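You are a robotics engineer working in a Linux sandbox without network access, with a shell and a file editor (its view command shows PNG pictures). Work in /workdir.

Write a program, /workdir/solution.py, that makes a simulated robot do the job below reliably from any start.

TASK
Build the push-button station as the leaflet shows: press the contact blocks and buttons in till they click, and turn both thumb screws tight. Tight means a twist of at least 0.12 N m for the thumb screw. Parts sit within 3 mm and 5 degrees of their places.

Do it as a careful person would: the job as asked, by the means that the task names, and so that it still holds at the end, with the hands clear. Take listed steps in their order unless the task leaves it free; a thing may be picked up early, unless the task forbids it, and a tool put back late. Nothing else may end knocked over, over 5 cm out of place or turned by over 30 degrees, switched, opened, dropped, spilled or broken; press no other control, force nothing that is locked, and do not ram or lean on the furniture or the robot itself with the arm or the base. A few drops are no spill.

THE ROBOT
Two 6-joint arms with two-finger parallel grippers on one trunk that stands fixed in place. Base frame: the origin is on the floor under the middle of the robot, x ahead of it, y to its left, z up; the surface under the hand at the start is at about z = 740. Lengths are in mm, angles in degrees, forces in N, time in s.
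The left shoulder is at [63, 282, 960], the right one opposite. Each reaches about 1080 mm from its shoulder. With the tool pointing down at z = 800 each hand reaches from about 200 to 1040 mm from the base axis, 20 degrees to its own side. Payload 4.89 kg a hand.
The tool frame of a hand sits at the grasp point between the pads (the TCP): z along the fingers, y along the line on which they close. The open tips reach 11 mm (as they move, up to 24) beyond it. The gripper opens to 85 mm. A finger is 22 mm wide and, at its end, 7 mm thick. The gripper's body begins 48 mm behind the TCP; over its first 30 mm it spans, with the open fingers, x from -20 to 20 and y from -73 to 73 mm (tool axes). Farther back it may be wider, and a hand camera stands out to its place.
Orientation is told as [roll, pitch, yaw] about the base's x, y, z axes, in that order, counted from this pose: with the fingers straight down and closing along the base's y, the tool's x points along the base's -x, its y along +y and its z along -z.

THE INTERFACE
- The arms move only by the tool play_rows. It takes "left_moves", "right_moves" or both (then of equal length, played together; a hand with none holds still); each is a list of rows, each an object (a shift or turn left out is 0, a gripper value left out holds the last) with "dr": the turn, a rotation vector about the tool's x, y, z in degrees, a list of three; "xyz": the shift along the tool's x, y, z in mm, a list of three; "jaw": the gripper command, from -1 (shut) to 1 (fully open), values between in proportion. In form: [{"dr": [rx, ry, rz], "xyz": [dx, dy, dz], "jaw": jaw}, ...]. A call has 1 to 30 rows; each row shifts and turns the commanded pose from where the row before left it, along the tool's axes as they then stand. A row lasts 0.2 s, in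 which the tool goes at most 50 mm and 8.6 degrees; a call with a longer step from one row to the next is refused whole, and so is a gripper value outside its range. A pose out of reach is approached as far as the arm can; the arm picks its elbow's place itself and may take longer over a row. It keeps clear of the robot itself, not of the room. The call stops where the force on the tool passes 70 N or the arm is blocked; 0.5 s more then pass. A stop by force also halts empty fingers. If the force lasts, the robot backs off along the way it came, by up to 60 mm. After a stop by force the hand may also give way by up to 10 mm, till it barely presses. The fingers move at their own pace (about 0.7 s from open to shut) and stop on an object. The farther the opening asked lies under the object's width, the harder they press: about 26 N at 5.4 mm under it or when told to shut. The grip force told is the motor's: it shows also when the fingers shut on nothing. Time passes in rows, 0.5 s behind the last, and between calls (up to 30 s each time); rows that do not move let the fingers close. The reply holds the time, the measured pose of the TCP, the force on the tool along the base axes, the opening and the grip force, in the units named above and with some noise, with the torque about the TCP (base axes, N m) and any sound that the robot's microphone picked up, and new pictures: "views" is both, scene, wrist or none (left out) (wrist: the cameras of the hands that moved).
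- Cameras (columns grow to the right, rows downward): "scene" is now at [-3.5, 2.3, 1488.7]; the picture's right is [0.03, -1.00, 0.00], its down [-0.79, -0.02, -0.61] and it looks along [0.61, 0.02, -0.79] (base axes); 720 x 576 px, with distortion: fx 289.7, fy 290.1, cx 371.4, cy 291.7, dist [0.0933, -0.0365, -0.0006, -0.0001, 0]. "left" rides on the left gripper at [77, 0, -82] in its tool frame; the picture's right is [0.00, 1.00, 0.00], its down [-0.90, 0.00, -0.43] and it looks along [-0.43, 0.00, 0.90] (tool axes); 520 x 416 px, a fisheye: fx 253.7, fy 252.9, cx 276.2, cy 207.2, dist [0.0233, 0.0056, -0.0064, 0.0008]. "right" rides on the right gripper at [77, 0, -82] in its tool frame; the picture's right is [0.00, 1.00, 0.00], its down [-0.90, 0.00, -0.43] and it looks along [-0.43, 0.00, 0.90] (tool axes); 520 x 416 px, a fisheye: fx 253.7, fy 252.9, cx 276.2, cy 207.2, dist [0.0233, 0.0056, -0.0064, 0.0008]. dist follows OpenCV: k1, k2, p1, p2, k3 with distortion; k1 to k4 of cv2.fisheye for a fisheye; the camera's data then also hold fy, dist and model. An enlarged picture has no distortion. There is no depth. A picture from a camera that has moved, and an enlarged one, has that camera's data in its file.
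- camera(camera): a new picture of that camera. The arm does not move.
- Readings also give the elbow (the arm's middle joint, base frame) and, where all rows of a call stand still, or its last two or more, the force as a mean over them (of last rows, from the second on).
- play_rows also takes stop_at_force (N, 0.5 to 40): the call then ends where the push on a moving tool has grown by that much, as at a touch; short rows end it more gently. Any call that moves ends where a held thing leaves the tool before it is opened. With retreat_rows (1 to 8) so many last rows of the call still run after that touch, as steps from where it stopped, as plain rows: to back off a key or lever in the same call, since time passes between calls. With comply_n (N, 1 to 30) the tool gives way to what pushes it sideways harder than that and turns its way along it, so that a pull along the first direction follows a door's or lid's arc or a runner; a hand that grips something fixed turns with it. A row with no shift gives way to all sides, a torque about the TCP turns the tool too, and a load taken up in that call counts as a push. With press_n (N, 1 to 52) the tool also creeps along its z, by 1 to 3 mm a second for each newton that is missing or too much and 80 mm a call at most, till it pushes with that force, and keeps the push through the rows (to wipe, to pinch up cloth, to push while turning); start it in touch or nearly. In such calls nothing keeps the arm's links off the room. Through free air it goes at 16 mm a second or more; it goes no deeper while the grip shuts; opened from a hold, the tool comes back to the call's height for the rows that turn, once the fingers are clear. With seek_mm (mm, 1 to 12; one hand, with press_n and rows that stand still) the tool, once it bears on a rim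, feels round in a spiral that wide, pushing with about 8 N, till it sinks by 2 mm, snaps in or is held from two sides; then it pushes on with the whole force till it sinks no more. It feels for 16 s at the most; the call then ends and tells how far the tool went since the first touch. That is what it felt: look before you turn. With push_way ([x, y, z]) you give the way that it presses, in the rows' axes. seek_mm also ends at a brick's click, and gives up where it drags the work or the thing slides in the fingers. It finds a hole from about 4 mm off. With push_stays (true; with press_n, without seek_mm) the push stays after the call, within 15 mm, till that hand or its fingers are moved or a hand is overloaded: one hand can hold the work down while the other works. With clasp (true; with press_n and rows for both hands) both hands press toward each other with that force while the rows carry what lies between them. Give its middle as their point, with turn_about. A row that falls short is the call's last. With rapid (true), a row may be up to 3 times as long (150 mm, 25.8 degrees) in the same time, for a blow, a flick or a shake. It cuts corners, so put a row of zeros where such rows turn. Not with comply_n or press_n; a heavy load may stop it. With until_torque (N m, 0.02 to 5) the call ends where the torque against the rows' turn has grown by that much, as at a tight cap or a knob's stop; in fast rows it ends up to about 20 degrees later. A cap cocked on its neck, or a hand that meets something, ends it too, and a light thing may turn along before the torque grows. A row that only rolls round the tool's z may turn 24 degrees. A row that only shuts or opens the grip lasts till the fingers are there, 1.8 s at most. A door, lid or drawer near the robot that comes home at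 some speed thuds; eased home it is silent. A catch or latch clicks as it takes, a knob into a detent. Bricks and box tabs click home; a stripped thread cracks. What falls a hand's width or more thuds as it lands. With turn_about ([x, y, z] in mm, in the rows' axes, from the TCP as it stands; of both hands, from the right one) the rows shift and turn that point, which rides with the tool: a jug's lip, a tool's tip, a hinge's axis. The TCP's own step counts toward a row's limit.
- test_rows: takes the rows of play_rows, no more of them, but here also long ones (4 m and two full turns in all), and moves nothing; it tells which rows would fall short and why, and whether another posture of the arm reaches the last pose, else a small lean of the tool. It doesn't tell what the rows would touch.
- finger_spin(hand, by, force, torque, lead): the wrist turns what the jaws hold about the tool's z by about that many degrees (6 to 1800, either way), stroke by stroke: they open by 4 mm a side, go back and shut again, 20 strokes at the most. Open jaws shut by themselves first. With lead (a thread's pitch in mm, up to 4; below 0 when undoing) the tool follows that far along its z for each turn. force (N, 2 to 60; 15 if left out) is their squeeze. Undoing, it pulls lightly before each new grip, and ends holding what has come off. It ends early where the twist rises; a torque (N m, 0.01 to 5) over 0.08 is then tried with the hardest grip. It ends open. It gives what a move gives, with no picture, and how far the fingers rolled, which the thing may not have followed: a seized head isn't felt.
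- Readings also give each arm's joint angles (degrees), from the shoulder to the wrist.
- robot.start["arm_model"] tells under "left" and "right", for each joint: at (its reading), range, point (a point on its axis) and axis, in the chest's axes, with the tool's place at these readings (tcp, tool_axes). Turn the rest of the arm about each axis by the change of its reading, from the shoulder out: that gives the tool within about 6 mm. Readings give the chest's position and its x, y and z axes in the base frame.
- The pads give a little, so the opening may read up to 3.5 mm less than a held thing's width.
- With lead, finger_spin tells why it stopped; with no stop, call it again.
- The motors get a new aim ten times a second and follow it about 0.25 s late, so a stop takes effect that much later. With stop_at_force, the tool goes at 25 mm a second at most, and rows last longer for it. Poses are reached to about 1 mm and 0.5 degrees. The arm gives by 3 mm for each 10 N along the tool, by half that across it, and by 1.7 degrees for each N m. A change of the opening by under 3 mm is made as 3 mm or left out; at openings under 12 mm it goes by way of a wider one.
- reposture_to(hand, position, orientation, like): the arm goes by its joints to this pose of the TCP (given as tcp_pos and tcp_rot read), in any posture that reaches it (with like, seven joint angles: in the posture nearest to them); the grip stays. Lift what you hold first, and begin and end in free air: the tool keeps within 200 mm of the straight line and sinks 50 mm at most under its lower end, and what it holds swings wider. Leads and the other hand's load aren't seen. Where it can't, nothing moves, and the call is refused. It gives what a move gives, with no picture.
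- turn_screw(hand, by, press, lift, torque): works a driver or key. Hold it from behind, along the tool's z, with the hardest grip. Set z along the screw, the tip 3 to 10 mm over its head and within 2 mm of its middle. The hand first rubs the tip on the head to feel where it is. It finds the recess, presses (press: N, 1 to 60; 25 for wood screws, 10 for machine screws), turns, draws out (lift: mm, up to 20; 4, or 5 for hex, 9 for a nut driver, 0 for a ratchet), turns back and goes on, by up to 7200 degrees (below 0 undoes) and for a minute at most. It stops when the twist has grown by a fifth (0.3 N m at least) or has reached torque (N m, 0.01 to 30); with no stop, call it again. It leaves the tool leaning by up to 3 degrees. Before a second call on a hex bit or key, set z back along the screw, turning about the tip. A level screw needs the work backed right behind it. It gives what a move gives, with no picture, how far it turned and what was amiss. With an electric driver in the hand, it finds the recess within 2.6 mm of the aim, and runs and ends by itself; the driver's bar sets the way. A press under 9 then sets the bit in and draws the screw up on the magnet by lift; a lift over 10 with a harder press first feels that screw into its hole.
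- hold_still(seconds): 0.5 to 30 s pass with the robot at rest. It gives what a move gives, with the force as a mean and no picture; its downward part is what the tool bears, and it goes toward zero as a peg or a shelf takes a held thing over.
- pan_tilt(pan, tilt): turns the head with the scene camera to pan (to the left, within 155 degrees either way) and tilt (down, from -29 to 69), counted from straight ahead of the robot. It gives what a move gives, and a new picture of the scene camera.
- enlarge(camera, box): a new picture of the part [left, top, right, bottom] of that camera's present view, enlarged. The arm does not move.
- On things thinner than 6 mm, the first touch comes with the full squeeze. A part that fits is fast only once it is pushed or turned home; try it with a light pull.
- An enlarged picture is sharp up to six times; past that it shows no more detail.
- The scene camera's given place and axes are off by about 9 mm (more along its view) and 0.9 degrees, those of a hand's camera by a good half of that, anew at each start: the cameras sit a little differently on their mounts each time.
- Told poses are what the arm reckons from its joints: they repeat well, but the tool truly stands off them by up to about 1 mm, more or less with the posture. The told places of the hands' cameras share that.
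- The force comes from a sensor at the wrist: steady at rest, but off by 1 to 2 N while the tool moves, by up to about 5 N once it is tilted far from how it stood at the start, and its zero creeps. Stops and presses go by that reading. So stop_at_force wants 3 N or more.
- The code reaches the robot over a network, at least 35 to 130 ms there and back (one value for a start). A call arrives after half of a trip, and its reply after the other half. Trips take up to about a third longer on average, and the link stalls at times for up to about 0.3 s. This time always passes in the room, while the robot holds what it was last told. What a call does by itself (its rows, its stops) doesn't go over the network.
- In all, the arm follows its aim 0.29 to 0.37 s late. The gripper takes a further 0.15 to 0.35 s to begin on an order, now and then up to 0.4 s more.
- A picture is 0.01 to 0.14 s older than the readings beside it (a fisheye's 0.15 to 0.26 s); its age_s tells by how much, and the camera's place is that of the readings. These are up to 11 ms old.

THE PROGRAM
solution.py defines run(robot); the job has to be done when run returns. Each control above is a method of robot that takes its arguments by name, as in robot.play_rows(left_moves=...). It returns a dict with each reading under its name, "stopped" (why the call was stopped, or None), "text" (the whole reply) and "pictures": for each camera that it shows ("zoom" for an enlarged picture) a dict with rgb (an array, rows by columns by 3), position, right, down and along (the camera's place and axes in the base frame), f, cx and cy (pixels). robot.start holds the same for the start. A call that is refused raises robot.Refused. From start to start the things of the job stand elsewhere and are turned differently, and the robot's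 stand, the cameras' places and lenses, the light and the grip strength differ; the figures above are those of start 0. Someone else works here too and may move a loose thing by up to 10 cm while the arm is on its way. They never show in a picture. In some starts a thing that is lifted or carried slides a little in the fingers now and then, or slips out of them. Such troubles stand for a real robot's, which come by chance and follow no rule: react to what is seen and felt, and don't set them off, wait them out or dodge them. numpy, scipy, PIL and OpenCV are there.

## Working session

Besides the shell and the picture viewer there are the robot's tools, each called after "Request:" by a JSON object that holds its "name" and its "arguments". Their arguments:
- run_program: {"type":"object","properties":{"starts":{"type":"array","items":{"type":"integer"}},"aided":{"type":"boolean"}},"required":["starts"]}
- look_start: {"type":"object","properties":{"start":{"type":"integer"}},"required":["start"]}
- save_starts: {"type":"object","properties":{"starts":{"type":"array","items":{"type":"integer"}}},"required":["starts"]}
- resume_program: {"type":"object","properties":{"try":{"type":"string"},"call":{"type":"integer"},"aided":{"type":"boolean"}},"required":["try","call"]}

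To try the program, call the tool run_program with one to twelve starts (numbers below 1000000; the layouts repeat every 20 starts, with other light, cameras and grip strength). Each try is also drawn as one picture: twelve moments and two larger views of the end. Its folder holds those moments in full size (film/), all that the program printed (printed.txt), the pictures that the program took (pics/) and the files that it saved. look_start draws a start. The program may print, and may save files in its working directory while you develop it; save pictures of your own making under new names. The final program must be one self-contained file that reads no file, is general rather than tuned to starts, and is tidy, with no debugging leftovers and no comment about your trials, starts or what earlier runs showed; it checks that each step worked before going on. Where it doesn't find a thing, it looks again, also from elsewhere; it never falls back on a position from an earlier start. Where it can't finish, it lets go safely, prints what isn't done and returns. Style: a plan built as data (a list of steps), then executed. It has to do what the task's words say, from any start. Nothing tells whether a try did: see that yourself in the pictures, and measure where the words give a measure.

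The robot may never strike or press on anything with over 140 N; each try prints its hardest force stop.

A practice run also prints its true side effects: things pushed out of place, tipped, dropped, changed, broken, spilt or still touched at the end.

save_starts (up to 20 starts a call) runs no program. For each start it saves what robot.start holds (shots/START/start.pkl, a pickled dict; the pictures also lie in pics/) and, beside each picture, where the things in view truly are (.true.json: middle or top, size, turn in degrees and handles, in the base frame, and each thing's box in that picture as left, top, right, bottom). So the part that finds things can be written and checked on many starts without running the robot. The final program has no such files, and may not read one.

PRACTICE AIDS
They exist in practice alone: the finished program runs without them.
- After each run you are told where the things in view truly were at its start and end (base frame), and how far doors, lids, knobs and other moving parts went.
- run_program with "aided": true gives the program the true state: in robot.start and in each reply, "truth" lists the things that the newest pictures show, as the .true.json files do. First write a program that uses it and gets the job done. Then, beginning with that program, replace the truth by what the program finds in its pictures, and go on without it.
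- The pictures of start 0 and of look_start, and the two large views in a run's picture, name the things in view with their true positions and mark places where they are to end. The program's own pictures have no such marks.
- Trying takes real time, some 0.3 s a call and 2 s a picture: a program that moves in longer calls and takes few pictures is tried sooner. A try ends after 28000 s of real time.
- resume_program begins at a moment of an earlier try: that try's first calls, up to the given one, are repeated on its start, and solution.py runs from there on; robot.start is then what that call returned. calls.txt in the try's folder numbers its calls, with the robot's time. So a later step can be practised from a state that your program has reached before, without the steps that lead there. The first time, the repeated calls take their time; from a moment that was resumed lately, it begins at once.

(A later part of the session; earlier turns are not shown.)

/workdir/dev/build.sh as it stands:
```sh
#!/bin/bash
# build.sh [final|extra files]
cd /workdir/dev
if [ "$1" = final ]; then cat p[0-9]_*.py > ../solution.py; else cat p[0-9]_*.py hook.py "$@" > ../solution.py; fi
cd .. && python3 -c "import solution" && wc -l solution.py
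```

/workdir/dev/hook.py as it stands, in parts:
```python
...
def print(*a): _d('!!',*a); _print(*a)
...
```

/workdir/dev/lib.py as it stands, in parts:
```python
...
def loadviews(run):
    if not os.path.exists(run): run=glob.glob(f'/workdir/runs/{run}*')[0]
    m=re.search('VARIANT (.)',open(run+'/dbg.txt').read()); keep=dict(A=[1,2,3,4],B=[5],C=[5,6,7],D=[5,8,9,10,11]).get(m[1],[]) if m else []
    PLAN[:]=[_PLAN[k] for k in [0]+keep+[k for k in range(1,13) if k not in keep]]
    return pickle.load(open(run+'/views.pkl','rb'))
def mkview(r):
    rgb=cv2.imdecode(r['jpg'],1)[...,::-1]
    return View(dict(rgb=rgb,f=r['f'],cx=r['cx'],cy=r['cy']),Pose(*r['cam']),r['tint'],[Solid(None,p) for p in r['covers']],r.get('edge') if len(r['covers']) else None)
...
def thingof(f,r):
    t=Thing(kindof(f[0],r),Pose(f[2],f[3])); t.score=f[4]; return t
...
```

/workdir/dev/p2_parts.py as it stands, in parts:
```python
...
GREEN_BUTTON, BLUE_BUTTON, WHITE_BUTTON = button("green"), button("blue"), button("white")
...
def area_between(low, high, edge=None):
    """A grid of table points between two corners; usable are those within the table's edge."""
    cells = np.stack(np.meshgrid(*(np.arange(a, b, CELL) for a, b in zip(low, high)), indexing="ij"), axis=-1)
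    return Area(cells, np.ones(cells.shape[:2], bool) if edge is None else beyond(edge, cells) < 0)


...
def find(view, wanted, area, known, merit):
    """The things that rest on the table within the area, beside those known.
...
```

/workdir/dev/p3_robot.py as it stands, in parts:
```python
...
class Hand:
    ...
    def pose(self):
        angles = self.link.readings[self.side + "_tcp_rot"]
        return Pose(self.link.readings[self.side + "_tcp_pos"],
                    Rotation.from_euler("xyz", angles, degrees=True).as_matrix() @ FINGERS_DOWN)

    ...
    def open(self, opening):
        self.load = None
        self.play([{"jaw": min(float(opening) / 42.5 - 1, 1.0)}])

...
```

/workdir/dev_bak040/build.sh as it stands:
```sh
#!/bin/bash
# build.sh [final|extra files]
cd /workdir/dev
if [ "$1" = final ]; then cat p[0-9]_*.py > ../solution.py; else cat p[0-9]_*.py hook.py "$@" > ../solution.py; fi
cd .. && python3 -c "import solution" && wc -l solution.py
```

```bash
cd /workdir; cat > /tmp/t3.py <<'E'
exec(open('/workdir/dev/lib.py').read())
V=loadviews('040_start114')
print([t['name'] for t in V[0]['truth']])
f=max(V[128]['fits'],key=lambda f:f[4]); p=thingof(f,V[128]).middle; print(p)
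for n in (55,60,61,62,63,68,69,70,71,126,127,128,129):
    r=V[n]; v=mkview(r)
    area=area_between(p[:2]-60,p[:2]+60,r['edge'])
    f=find(v,{WHITE_BUTTON:1},area,[],lambda t:t.score*min(t.seen/45,1))
    print(n,r['who'],[(np.round(t.middle-p,1).tolist(),round(t.score,2),round(t.pose.R[2,2],2)) for t in f])
E
python3 /tmp/t3.py
```

```text
['station base', 'station lid', 'contact block', 'push button', 'contact block', 'push button', 'contact block', 'push button', 'contact block', 'mushroom button', 'thumb screw', 'thumb screw']
[374.77686824  19.1726059  767.75      ]
55 look_down_on [([0.2, -0.1, 0.0], 0.85, np.float64(1.0))]
60 look_down_on [([0.0, -0.1, 0.0], 0.85, np.float64(1.0))]
61 look_down_on [([-0.1, -0.1, 0.0], 0.84, np.float64(1.0))]
62 look_down_on [([0.2, 0.0, 0.0], 0.82, np.float64(1.0))]
63 grasp [([-0.0, -0.5, 0.0], 0.69, np.float64(1.0))]
68 look_down_on [([-0.1, -0.1, 0.0], 0.85, np.float64(1.0))]
69 look_down_on [([-0.2, -0.2, 0.0], 0.85, np.float64(1.0))]
70 look_down_on [([0.1, 0.0, 0.0], 0.84, np.float64(1.0))]
71 grasp [([-0.6, -0.3, 0.0], 0.62, np.float64(1.0))]
126 look_down_on [([-0.2, -0.0, 0.0], 0.85, np.float64(1.0))]
127 look_down_on [([-0.0, -0.2, 0.0], 0.84, np.float64(1.0))]
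128 look_down_on [([0.1, 0.1, 0.0], 0.83, np.float64(1.0))]
129 grasp [([-0.2, -0.6, 0.0], 0.71, np.float64(1.0))]
```

```bash
cd /workdir; cp -r dev dev_bak041; dev/build.sh final; awk 'length>130' solution.py; md5sum solution.py; python3 -m pyflakes solution.py 2>&1 | head; grep -n "open(\|pickle\|truth\|dbg\|TODO\|start [0-9]" solution.py; cat dev/p5_job.py
```

```text
1858 solution.py
ef5d4b7d5396a6691b1d117c864f9786  solution.py
python3.13: No module named pyflakes
1035:    def open(self, opening):
1047:        self.open(self.opening + 7)
1056:            self.open(max(found, grip.width) + 7)


# ---------------------------------------------------------------- the steps

TWIST_ASKED, TWIST_ENOUGH = 0.22, 0.16
THREAD = 0.8
ATTEMPTS = 20

Step = namedtuple("Step", "title action kind place joint", defaults=(None, None, None))
# Heights of a part above its place. hover: where it is lined up; mouth: where it meets the rim;
# guided: below this it may feel round for the way in; slack: where it comes to rest before it is secured.
Joint = namedtuple("Joint", "hover mouth guided slack yaws secure")


def get_ready(bench, step):
    """Learns how the three cameras sit, finds the parts, and notes what else stands on the table."""
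    bench.things = []
    bench.survey()
    targets = [bench.station, *(bench.of_kind(LID) or [bench.station])]
    targets = min((targets, targets[::-1]), key=lambda pair: max(hand.span(t.middle) for hand, t in zip(bench.hands, pair)))
    found = [bench.calibrate(hand, target) for hand, target in zip(bench.hands, targets)]
    clear_away(bench, step)
    bench.head.correct(found)
    bench.things = list({thing.kind: thing for thing in found}.values())
    bench.station = next(thing for thing in found if thing.kind is not LID)
    bench.survey()
    if not bench.loose - Counter(thing.kind for thing in bench.things):
        bench.foreign = cKDTree(bench.clutter[:, :2])


def places_for(step):
    """A part's place in the station's frame, in each of the turns in which it may go in."""
    return [step.place @ Pose(R=turn(Z * yaw)) for yaw in step.joint.yaws]


def hover(bench, hand, step, anew=False):
    """Takes the hand above a part's place (anew: from another side); returns that place, turned to suit the hand.

    The lid is held aside, over the table, so that the camera sees past it to the base.
    """
    bench.park(bench.other(hand))
    tools = [hand.load.pose.inverse()] if hand.load else [tool_at(step.kind.grips[0], flip=flip) for flip in (0, 180)]
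    asides = (-95, 95) if hand.load and step.kind is LID else (0,)
    places, options, costs = [], [], []
    for tool, place, aside in itertools.product(tools, places_for(step), asides):
        goal = bench.station.pose @ place @ tool
        above = hand.within_span((goal @ Pose(Y * aside)).shifted(Z * step.joint.hover))
        places.append(place)
        options.append([above, goal.shifted(Z * step.joint.mouth)])
        costs.append(length(above.p - hand.pose.p) / 2 + 10 * max(beyond(bench.edge, above.p) + 50, 0)
                     + 300 * (anew and abs(wrap(goal.yaw - hand.pose.yaw)) < 60))
    return places[bench.go(hand, options, None if hand.load else step.kind.grips[0].width + 10, bench.station, costs)]


def look_at_place(bench, hand, step):
    middle = (bench.station.pose @ step.place)(step.kind.middle)
    if hand.load:
        middle = (middle + hand.held.middle) / 2
    return hand.look(middle, 100 + step.kind.size * 1.3)


def insert(bench, hand, step):
    """Lines the held part up with its place and lowers it in as far as it goes freely."""
    joint, bench.link.sounds = step.joint, ""
    place = hover(bench, hand, step)
    view = look_at_place(bench, hand, step)
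    hand.check_load(view)
    try:
        goal = bench.sight_station([view], hand.held.shape) @ place @ hand.load.pose.inverse()
        if lean_of(goal) > 25:
            raise Mismatch(f"the {step.kind.name} sits too askew in the fingers")
    except Mismatch:
        bench.set_down(hand)
        raise
    hand.follow([goal.shifted(Z * min(joint.mouth + 20, joint.hover))], step=20)
    if hand.feel(goal.shifted(Z * (joint.mouth + 3))) > 3:
        raise Setback(f"the {step.kind.name} met something on its way in")
    hand.follow([goal.shifted(Z * (joint.mouth + 3))], within=0.4, step=10)
    hand.feel(goal.shifted(Z * -2), step=2)

    def height():
        return hand.pose.p[2] - goal.p[2]

    entered = joint.slack + max(1.6, (joint.mouth - joint.slack) / 4)
    if entered < height() < joint.guided and not bench.link.clicked:
        hand.press(7, seek=3)
    if entered < height() and not bench.link.clicked:
        raise Setback(f"the {step.kind.name} did not go in")


def misfit(bench, hand, step):
    """Looks how a part sits: (mm aside, mm too high, degrees askew)."""
    view = look_at_place(bench, hand, step)
    if hand.load:
        hand.check_load(view)
        home, part = bench.sight_station([view], hand.held.shape) @ step.place, hand.held
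    else:
        sight = bench.sight_station([view], added=[(step.kind, step.place)])
        home = (bench.station.pose if step.kind is LID else sight) @ step.place
        covers = covers_near([Thing(bench.station.kind, sight)], home.p) if step.kind is not LID else ()
        parts = [refitted([view], Thing(step.kind, home.shifted(Z * z)), covers, (0.5, 0.5, 3, 2, 2, 2), 2.0)
                 for z in (0, step.joint.slack + 3)]
        part = max(parts, key=lambda thing: thing.score)
        if part.score < SURE:
            raise Setback(f"the {step.kind.name} is not in its place")
    offset = home.inverse() @ part.pose
    return length(offset.p[:2]), offset.p[2], np.degrees(np.arccos(min(offset.R[2, 2], 1)))


def sits(bench, hand, step, height):
    """Whether a part is in its place and at most so much too high. A free hand looks from up to three sides."""
    for look in range(1 if hand.load else 3):
        if not hand.load:
            hover(bench, hand, step, anew=look > 0)
        with contextlib.suppress(Setback):
            if np.less(misfit(bench, hand, step), (2.0, height, 4.0)).all():
                return True
    return False


def confirm(bench, hand, step):
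    if not sits(bench, hand, step, 2.5):
        raise Setback(f"the {step.kind.name} does not sit right")


def close_in(bench, hand, step):
    """Brings the open fingers round a part that stands in its place; returns the hand's pose there."""
    if not sits(bench, hand, step, step.joint.slack + 3):
        raise Setback(f"the {step.kind.name} does not stand in its place")
    tools = [tool_at(step.kind.grips[0], flip=flip) for flip in (0, 180)]
    goals = [bench.station.pose @ place @ tool for place in places_for(step) for tool in tools]
    goal = min(goals, key=lambda goal: abs(wrap(goal.yaw - hand.pose.yaw)))
    hand.follow([goal.shifted(Z * 20)], within=0.6)
    if hand.feel(goal) > 2:
        raise Setback(f"the fingers did not get round the {step.kind.name}")
    return goal


def pull_lightly(bench, hand, step):
    """Tries whether a part is fast. One that comes out stays in the hand, to be laid down and looked at anew."""
    goal, grip = close_in(bench, hand, step), step.kind.grips[0]
    hand.take(Thing(step.kind, goal @ tool_at(grip).inverse()), grip._replace(use="lift"), UNSURE)
    if hand.feel(goal.shifted(Z * 16), step=2) < 4:
        raise Setback(f"the {step.kind.name} came out again")
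    hand.let_go()


def press_on_top(bench, hand, step):
    """Presses a part that stands in its place down with the shut finger tips."""
    if not sits(bench, hand, step, step.joint.slack + 3):
        raise Setback(f"the {step.kind.name} does not stand in its place")
    goal = Pose((bench.station.pose @ step.place)(Z * (step.kind.height + tip_of(0))), tool_axes(hand.pose.yaw))
    hand.shut()
    hand.follow([goal.shifted(Z * 8)], within=0.6, step=15)
    if hand.feel(goal.shifted(Z * -6), step=2) < 2:
        raise Setback(f"the finger tips did not meet the {step.kind.name}")
    hand.press(36)
    hand.back_off()


def snap_in(bench, hand, step):
    """Presses a part home till it clicks: in the grip, and failing that, from on top.

    One that has never clicked has to withstand a light pull.
    """
    if hand.load:
        hand.press(19)
        if not bench.link.clicked:
            hand.press(19, seek=3)
        if not bench.link.clicked and not sits(bench, hand, step, step.joint.slack + 2):
            raise Setback(f"the {step.kind.name} is stuck on the rim")
        hand.let_go()
    if not bench.link.clicked:
        press_on_top(bench, hand, step)
    if not bench.link.clicked and step.place not in bench.secured:
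        pull_lightly(bench, hand, step)
        press_on_top(bench, hand, step)
    if not bench.link.clicked:
        confirm(bench, hand, step)


def lay_on(bench, hand, step):
    if hand.load:
        hand.press(8)
        hand.let_go()
    confirm(bench, hand, step)


def twist_told(stopped):
    """The twist in N m that a spin of the fingers reached, read from why it stopped."""
    figure = re.search(r"about (\d+\.\d+) N m", stopped)
    return float(figure[1]) if figure else TWIST_ASKED * ("torque asked" in stopped)


def tighten(bench, hand, step):
    """Turns a thumb screw down with the fingers till the twist is there."""
    if hand.load:
        hand.let_go()
    point = close_in(bench, hand, step).p
    for _ in range(5):
        hand.follow([Pose(point, tool_axes(hand.pose.yaw))], within=0.6)
        stopped = bench.link.call("finger_spin", hand=hand.side, by=1080, torque=TWIST_ASKED, lead=THREAD)["stopped"]
        if stopped:
            break
    hand.back_off()
    if twist_told(stopped or "") < TWIST_ENOUGH:
        raise Setback(f"the thumb screw did not come tight: {stopped or 'it keeps turning'}")
    confirm(bench, hand, step)


def already_there(bench, hand, step):
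    """Looks for a part that has ended up in or on the station; tells whether it stands in its place."""
    station, home = bench.station, Thing(step.kind, bench.station.pose @ step.place)
    bench.things = [thing for thing in bench.things if thing.kind is not step.kind or not station.near(thing.middle, 45)]
    missing = len(bench.of_kind(step.kind)) < bench.loose[step.kind]
    stray = bench.locate(hand, step.kind, station.middle, 150, [home.pose])
    at_home = stray and stray.pose.R[2, 2] > 0.9 and length(stray.middle - home.middle) < step.joint.slack + 6
    if not (at_home if stray else missing):
        return False
    bench.replace(stray)
    if sits(bench, hand, step, step.joint.slack + 2):
        return True
    bench.replace(None, stray)
    return False


def fit_part(bench, step):
    """Fetches a part, puts it into its place, secures it and checks how it sits."""
    if not bench.holder:
        bench.survey()
    point = (bench.station.pose @ step.place).p
    hand = bench.handiest(point)[0]
    if bench.holder or not bench.wary or not already_there(bench, hand, step):
        fitters = [hand] + [other for other in bench.hands if other.reaches(point)]
        hand = bench.fetch(step.kind, fitters, [bench.station.pose @ place for place in places_for(step)])
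        bench.secured.pop(step.place, None)
        insert(bench, hand, step)
    step.joint.secure(bench, hand, step)
    bench.note(step.place, step.kind)
    bench.secured[step.place] = bench.link.pops


def go_over(bench, step):
    """Fits a part once more if it has been taken off, or if something has popped since it was made fast."""
    if bench.in_doubt(step.place):
        bench.note(step.place)
        bench.wary = True
        fit_part(bench, step)


def uncover(bench, step):
    """Lays the lid aside again if a block may have come loose while it was put on."""
    if any(bench.in_doubt(block.place) for block in BLOCKS):
        bench.note(step.place)
        bench.secured.pop(step.place, None)
        bench.wary = True
        if not bench.holder:
            bench.survey()
        bench.set_down(bench.fetch(LID, bench.hands, [bench.station.pose @ step.place]))


def clear_away(bench, step):
    if bench.holder:
        bench.set_down(bench.holder)
    for hand in bench.hands:
        bench.park(hand)


def recover(bench):
    """Frees the hands from whatever they touch, the empty one first."""
    for hand in sorted(bench.hands, key=lambda hand: hand.load is not None):
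        hand.mishap()
        hand.leeway, hand.fumbles = UNSURE, hand.fumbles + 1
        if hand.pose.p[2] < TABLE + 130 or lean_of(hand.pose) > 30:
            hand.back_off(45)


SEAT = Joint(hover=45, mouth=4.3, guided=11, slack=1.2, yaws=(0, 180), secure=snap_in)
POSTS = Joint(hover=32, mouth=22, guided=25, slack=0, yaws=(0,), secure=lay_on)
BOSS = Joint(hover=42, mouth=16, guided=13.8, slack=4.8, yaws=range(0, 360, 45), secure=tighten)
BORE = Joint(hover=46, mouth=14, guided=17, slack=1.2, yaws=(90, 270, 70, 110, 250, 290), secure=snap_in)

BLOCKS = [
    Step("first green contact block", fit_part, GREEN_BLOCK, Pose((SEATS[0], 0, FLOOR)), SEAT),
    Step("second green contact block", fit_part, GREEN_BLOCK, Pose((SEATS[1], 0, FLOOR)), SEAT),
    Step("third green contact block", fit_part, GREEN_BLOCK, Pose((SEATS[2], 0, FLOOR)), SEAT),
    Step("red contact block", fit_part, RED_BLOCK, Pose((SEATS[3], 0, FLOOR)), SEAT),
]
COVER = Step("lid", fit_part, LID, Pose((0, 0, RIM)), POSTS)
SCREWS = [
    Step("first thumb screw", fit_part, SCREW, Pose((HOLES[0], 0, DECK - 16)), BOSS),
    Step("second thumb screw", fit_part, SCREW, Pose((HOLES[1], 0, DECK - 16)), BOSS),
]
BUTTONS = [
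    Step("green button", fit_part, GREEN_BUTTON, Pose((SEATS[0], 0, DECK - 14)), BORE),
    Step("blue button", fit_part, BLUE_BUTTON, Pose((SEATS[1], 0, DECK - 14)), BORE),
    Step("white button", fit_part, WHITE_BUTTON, Pose((SEATS[2], 0, DECK - 14)), BORE),
    Step("mushroom button", fit_part, MUSHROOM, Pose((SEATS[3], 0, DECK - 14)), BORE),
]


def checks(*steps):
    return [step._replace(title=f"check of the {step.title}", action=go_over) for step in steps]


PLAN = [
    Step("finding the parts", get_ready),
    *BLOCKS,
    *checks(*BLOCKS),
    COVER,
    COVER._replace(title="check under the lid", action=uncover),
    *checks(*BLOCKS, COVER),
    *SCREWS,
    *BUTTONS,
    *checks(*BUTTONS),
    Step("taking the hands away", clear_away),
]


def carry_out(bench, step):
    """Tries a step till it has worked; tells whether it has."""
    bench.link.sounds = ""
    for attempt in range(ATTEMPTS):
        bench.wary = attempt > 0
        try:
            if bench.wary:
                recover(bench)
            step.action(bench, step)
            return True
        except (Setback, ValueError) as setback:
            print(f"{step.title}: {setback}")
    return False


def run(robot):
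    bench = Bench(robot, [step.kind for step in PLAN if step.action is fit_part])
    for number, step in enumerate(PLAN):
        if not carry_out(bench, step):
            carry_out(bench, PLAN[-1])
            left = [later.title for later in PLAN[number + 1:] if later.action is fit_part]
            print("Not done:", ", ".join([step.title, *left]))
            return
    print("The station is built.")
```

```bash
cd /workdir; cat dev/p3_robot.py
```

```text
# ---------------------------------------------------------------- the robot

# How far off a thing may appear before it is known how the cameras sit on their mounts.
UNALIGNED = 70.0


class Link:
    """The robot, its newest readings and the sounds heard since they were last cleared.

    A part snaps as it goes home and pops as it comes loose; pops counts all of those.
    """

    def __init__(self, robot):
        self.robot, self.readings, self.sounds, self.pops = robot, dict(robot.start), "", 0

    def call(self, control, **arguments):
        try:
            reply = getattr(self.robot, control)(**arguments)
        except self.robot.Refused as refusal:
            raise Setback(f"{control} was refused: {refusal}") from None
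        self.readings.update(reply)
        heard = str(reply.get("heard", ""))
        self.sounds, self.pops = self.sounds + heard, self.pops + heard.count("pop")
        return reply

    @property
    def clicked(self):
        since_pop = self.sounds.split("pop")[-1]
        return "snap" in since_pop or "click" in since_pop


def camera_of(picture):
    axes = np.column_stack([picture["right"], picture["down"], picture["along"]])
    return Pose(picture["position"], Rotation.from_matrix(axes).as_matrix())


class Head:
    """The scene camera, turned to the table."""

    def __init__(self, link):
        self.link, self.error = link, Pose()
        self.whole = link.call("pan_tilt", pan=0, tilt=55)["pictures"]["scene"]

    def look(self):
        """Enlargements of the table, side by side, as one view."""
        whole = self.whole
        local = camera_of(whole).inverse()(box(*zip(*WORK_CORNERS), (TABLE,)))
        uv = (whole["cx"], whole["cy"]) + whole["f"] * local[:, :2] / local[:, 2:]
        size = np.array(whole["rgb"].shape[1::-1])
        low, high = np.maximum(uv.min(axis=0) - 8, 0), np.minimum(uv.max(axis=0) + 8, size)
        middle = (low[0] + high[0]) / 2
        tiles = [self.link.call("enlarge", camera="scene", box=[int(a), int(low[1]), int(b), int(high[1])])["pictures"]["zoom"]
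                 for a, b in ((low[0], middle + 6), (middle - 6, high[0]))]
        first = tiles[0]
        zoom = first["f"] / tiles[1]["f"]
        shift = np.array([first["cx"], first["cy"]]) - zoom * np.array([tiles[1]["cx"], tiles[1]["cy"]])
        canvas = (int(shift[0] + zoom * tiles[1]["rgb"].shape[1]), first["rgb"].shape[0])
        rgb = cv2.warpAffine(tiles[1]["rgb"], np.column_stack([zoom * np.eye(2), shift]), canvas, borderMode=cv2.BORDER_REPLICATE)
        seam = int(shift[0] + first["rgb"].shape[1]) // 2
        rgb[:, :seam] = first["rgb"][:, :seam]
        tint = table_tint(rgb[len(rgb) // 4:, seam // 2:seam * 3 // 2])
        return View(dict(first, rgb=rgb), camera_of(first) @ self.error, tint)

    def correct(self, things):
        """Learns how the camera sits on its mount from things whose places a hand camera has measured."""
        view, pixels, points = self.look(), [], []
        for thing in things:
            poses = [thing.pose @ Pose(R=turn(Z * yaw)) for yaw in (-2, 0, 2)]
            _, start = search([view], thing.kind.shape, poses, UNALIGNED, step=2)[0]
            pixels.append(view.project(refitted([view], Thing(thing.kind, start)).shape[0].points))
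            points.append(thing.shape[0].points)

        def misses(change):
            camera = view.camera @ Pose(change[:3], turn(change[3:]))
            return np.append(view.project(points, camera) - pixels, change / (9, 9, 12, 0.9, 0.9, 0.9))

        change = least_squares(misses, np.zeros(6), loss="soft_l1").x
        self.error = self.error @ Pose(change[:3], turn(change[3:]))


SHOULDER, WRIST_BEHIND, WRIST_ASIDE, WRIST_LINK, JOINT_RADIUS = (60.0, 420.0), 242.0, 134.0, 100.0, 65.0
SPAN = (295.0, 885.0)

# How far a load may sit off where it is thought to be: along and about the tool's axes.
FROM_TABLE = (0.3, 0.5, 2.5, 0.2, 0.7, 0.2)
FROM_HAND = (0.8, 0.5, 1.5, 0.3, 2.0, 0.3)
UNSURE = (2.5, 0.5, 2.5, 0.3, 6.0, 0.3)


class Hand:
    """One arm with its gripper and camera. load is the thing it holds, with its pose in the tool frame."""

    def __init__(self, link, side):
        self.link, self.side = link, side
        self.load, self.grip, self.leeway, self.fumbles, self.table_edge = None, None, UNSURE, 0, None
        self.sign = 1 if side == "left" else -1
        self.shoulder = np.array(SHOULDER) * (1, self.sign)
        self.home = Pose((400, 310 * self.sign, 1280), tool_axes(0))
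        self.whole = link.robot.start["pictures"][side]
        self.mount = self.pose.inverse() @ camera_of(self.whole)
        self.tints = []

    @property
    def pose(self):
        angles = self.link.readings[self.side + "_tcp_rot"]
        return Pose(self.link.readings[self.side + "_tcp_pos"],
                    Rotation.from_euler("xyz", angles, degrees=True).as_matrix() @ FINGERS_DOWN)

    @property
    def opening(self):
        return float(self.link.readings[self.side + "_gripper_width"])

    @property
    def held(self):
        """The load as a thing in the base frame."""
        return Thing(self.load.kind, self.pose @ self.load.pose)

    def span(self, point):
        return length(point[:2] - self.shoulder)

    def reaches(self, point, stretch=0):
        return SPAN[0] - stretch < self.span(point) < SPAN[1] + stretch

    def within_span(self, pose):
        """The pose, drawn toward or away from the shoulder as far as the wrist needs."""
        out = pose(Z * -WRIST_BEHIND)[:2] - self.shoulder
        return pose.shifted(np.append(out * (np.clip(length(out), *SPAN) / length(out) - 1), 0))

    def solids(self, opening=None):
        shape = fingers(round(self.opening if opening is None else opening)) + BODY
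        return shape + ([solid for solid in self.load.shape if solid.colour and solid.bulky] if self.load else [])

    def room(self, pose, points, opening=None):
        """How near the wrist, the hand and its load would come to these points, up to 30 mm; -30 if they met the table."""
        solids, across = self.solids(opening), turn(Z * self.heading(pose)) @ Y
        link = np.cross(pose.R[:, 2], across)
        joints = pose(Z * -WRIST_BEHIND) - WRIST_LINK * link / length(link) + np.outer((0, self.sign * WRIST_ASIDE), across)
        lowest = [pose(solid.points)[:, 2].min() for solid in solids if not solid.colour]
        if min(*lowest, joints[0, 2] - JOINT_RADIUS) < TABLE + 1:
            return -30.0
        local = pose.inverse()(points)
        local = local[(np.abs(local - (0, 0, -110)) < (165, 130, 230)).all(axis=1)]
        gaps = [solid.distance(local).min(initial=30) for solid in solids]
        return min(*gaps, cdist(joints, points).min(initial=99) - JOINT_RADIUS)

    def heading(self, pose):
        """Which way the arm points when the hand is at this pose."""
        out = pose(Z * -WRIST_BEHIND)[:2] - self.shoulder
        return bearing(out) + self.sign * np.degrees(np.arcsin(min(WRIST_ASIDE / length(out), 1)))

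    def wrist(self, pose):
        """A pose's lean from straight down, its yaw, and its roll from the middle of the wrist's range."""
        lean, middle = turn_between(-Z, pose.R[:, 2]), self.heading(pose)
        roll = wrap(Pose(R=turn(-lean) @ pose.R).yaw - middle)
        return lean, middle + roll, roll

    def course(self, way, step, swing):
        """Poses from the present one along the way, so that the wrist stays within its range."""
        poses = [self.pose]
        for goal in way:
            start = poses[-1]
            (lean0, yaw0, _), (lean1, yaw1, _) = self.wrist(start), self.wrist(goal)
            count = int(max(length(goal.p - start.p) / step, np.hypot(yaw1 - yaw0, length(lean1 - lean0)) / swing)) + 1
            for t in np.arange(1, count + 1) / count:
                axes = turn(lean0 + t * (lean1 - lean0)) @ tool_axes(yaw0 + t * (yaw1 - yaw0))
                poses.append(Pose(start.p + t * (goal.p - start.p), axes))
        return poses

    def rows(self, way, step, swing=8.0):
        poses = self.course(way, step, swing)
        steps = [a.inverse() @ b for a, b in zip(poses, poses[1:])]
        return [{"xyz": step.p.tolist(), "dr": turn_of(step.R).tolist()} for step in steps]

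    def can_follow(self, way):
        rows = self.rows(way[:-3][::1 + len(way) // 16] + way[-3:], 150, 40)
        return "fall short" not in self.link.call("test_rows", **{self.side + "_moves": rows[:30]})["text"]

    def play(self, rows, **options):
        """Plays rows; returns why they were stopped, or None."""
        for first in range(0, len(rows), 30):
            stopped = self.link.call("play_rows", **{self.side + "_moves": rows[first:first + 30]}, **options)["stopped"]
            mishap = self.mishap()
            if mishap:
                raise Setback(mishap)
            if stopped:
                return stopped
        return None

    def holds(self):
        width = self.grip.width
        return width - min(4.5, 0.7 * width) < self.opening < width + 3

    def mishap(self):
        """Tells if the load is no longer held as it was taken. What is still between the fingers can only be laid down."""
        if not self.load or self.holds():
            return None
        name = self.load.kind.name
        if self.opening > 1.5:
            self.grip = self.grip._replace(use="lift", width=self.opening)
            return f"the {name} is slipping in the {self.side} hand"
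        self.load = None
        return f"the {name} slipped out of the {self.side} hand"

    def follow(self, way, within=1.5, opening=None, step=None):
        """Goes through free air along the way and ends at rest, within so many mm of its last pose if it can."""
        for _ in range(3):
            rows = self.rows(way, step or (30 if self.load else 48)) + [{}]
            if opening is not None:
                rows[0]["jaw"] = float(opening) / 42.5 - 1
            stopped = self.play(rows)
            if stopped:
                raise Setback(f"the {self.side} hand was held up: {stopped}")
            way, miss = way[-1:], way[-1].inverse() @ self.pose
            if length(miss.p) < within and length(turn_of(miss.R)) < max(within, 0.6):
                return
        if length(miss.p) > 4 or length(turn_of(miss.R)) > 3:
            raise Unreachable(f"the {self.side} hand does not get there")

    def feel(self, goal, step=4.0):
        """Goes slowly to the goal or till it touches; returns how far it stayed short."""
        self.play(self.rows([goal], step) + [{}], stop_at_force=5)
        return length(self.pose.p - goal.p)

    def press(self, force, seek=None):
        """Pushes straight down; with seek it first feels round for the way in."""
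        options = {"seek_mm": seek} if seek else {}
        self.play([{}] * (2 if seek else 10), press_n=force, push_way=(-self.pose.R[2]).tolist(), **options)

    def open(self, opening):
        self.load = None
        self.play([{"jaw": min(float(opening) / 42.5 - 1, 1.0)}])

    def shut(self):
        self.play([{"jaw": -1.0}])

    def back_off(self, by=35.0):
        """Draws the hand back along its fingers."""
        self.play(self.rows([self.pose @ Pose(Z * -by)], 12) + [{}])

    def let_go(self, back=35.0):
        self.open(self.opening + 7)
        self.back_off(back)

    def take(self, thing, grip, leeway):
        """Shuts on a thing, which centres it between the fingers."""
        self.grip, self.leeway, self.fumbles = grip, leeway, 0
        self.shut()
        if not self.holds():
            found = self.opening
            self.open(max(found, grip.width) + 7)
            raise Mismatch(f"the fingers met {found:.0f} mm instead of the {thing.kind.name}")
        tips = self.pose.inverse() @ thing.pose @ grip.tips
        pitch = np.degrees(np.arctan2(tips.R[0, 2], tips.R[2, 2]))
        squared = Pose(tips.p * (1, 0, 1), turn(Y * pitch) @ turn(Z * (180 if tips.R[1, 1] < 0 else 0)))
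        self.load = Thing(thing.kind, squared @ grip.tips.inverse())

    def look(self, point, width):
        """An enlarged picture of so many mm round a point."""
        camera = self.pose @ self.mount
        local = camera.inverse()(point)
        aside = max(length(local[:2]), 1e-6)
        middle = (self.whole["cx"], self.whole["cy"]) + self.whole["f"] * np.arctan2(aside, local[2]) * local[:2] / aside
        size = np.array(self.whole["rgb"].shape[1::-1])
        half = min(self.whole["f"] * np.arctan(width / 2 / length(local)), size.min() / 2 - 1)
        middle = np.clip(middle, half, size - half)
        part = [int(v) for v in (*(middle - half), *(middle + half))]
        picture = self.link.call("enlarge", camera=self.side, box=part)["pictures"]["zoom"]
        self.tints.append(table_tint(picture["rgb"]))
        covers = placed(fingers(round(self.opening)) + BODY[:1], self.pose)
        return View(picture, camera, np.median(self.tints, axis=0), covers, self.table_edge)

    def check_load(self, view):
        """Measures how the load sits, if the picture shows that; it can slide along the pads and turn between them."""
        kind, tool = self.load.kind, self.pose
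        pivot = tool @ Pose(Z * (tip_of(self.opening) - 6))
        offset = pivot.inverse() @ self.held.pose
        shape = placed(kind.shape, offset)

        def sitting(start):
            found = fit([view], shape, start, self.leeway, tool.R, reach=2.0)
            thing, moved = Thing(kind, found @ offset).rated([view]), pivot.inverse() @ found
            return thing.score - 0.03 * length(np.append(moved.p, turn_of(moved.R)) / self.leeway), thing

        slid = search([view], shape, [pivot], 12, ways=tool.R.T[2:])
        turned = search([view], shape, [pivot @ Pose(R=turn(Y * pitch)) for pitch in range(-40, 41, 10)], 10, ways=tool.R.T[::2])
        _, best = max(map(sitting, [pivot] + [pose for _, pose in slid + turned[:4]]), key=lambda entry: entry[0])
        if best.score > SURE:
            self.load.pose = tool.inverse() @ best.pose
```

```bash
cd /workdir; cp solution.py /tmp/final_041.py
```

```text
(no output)
```

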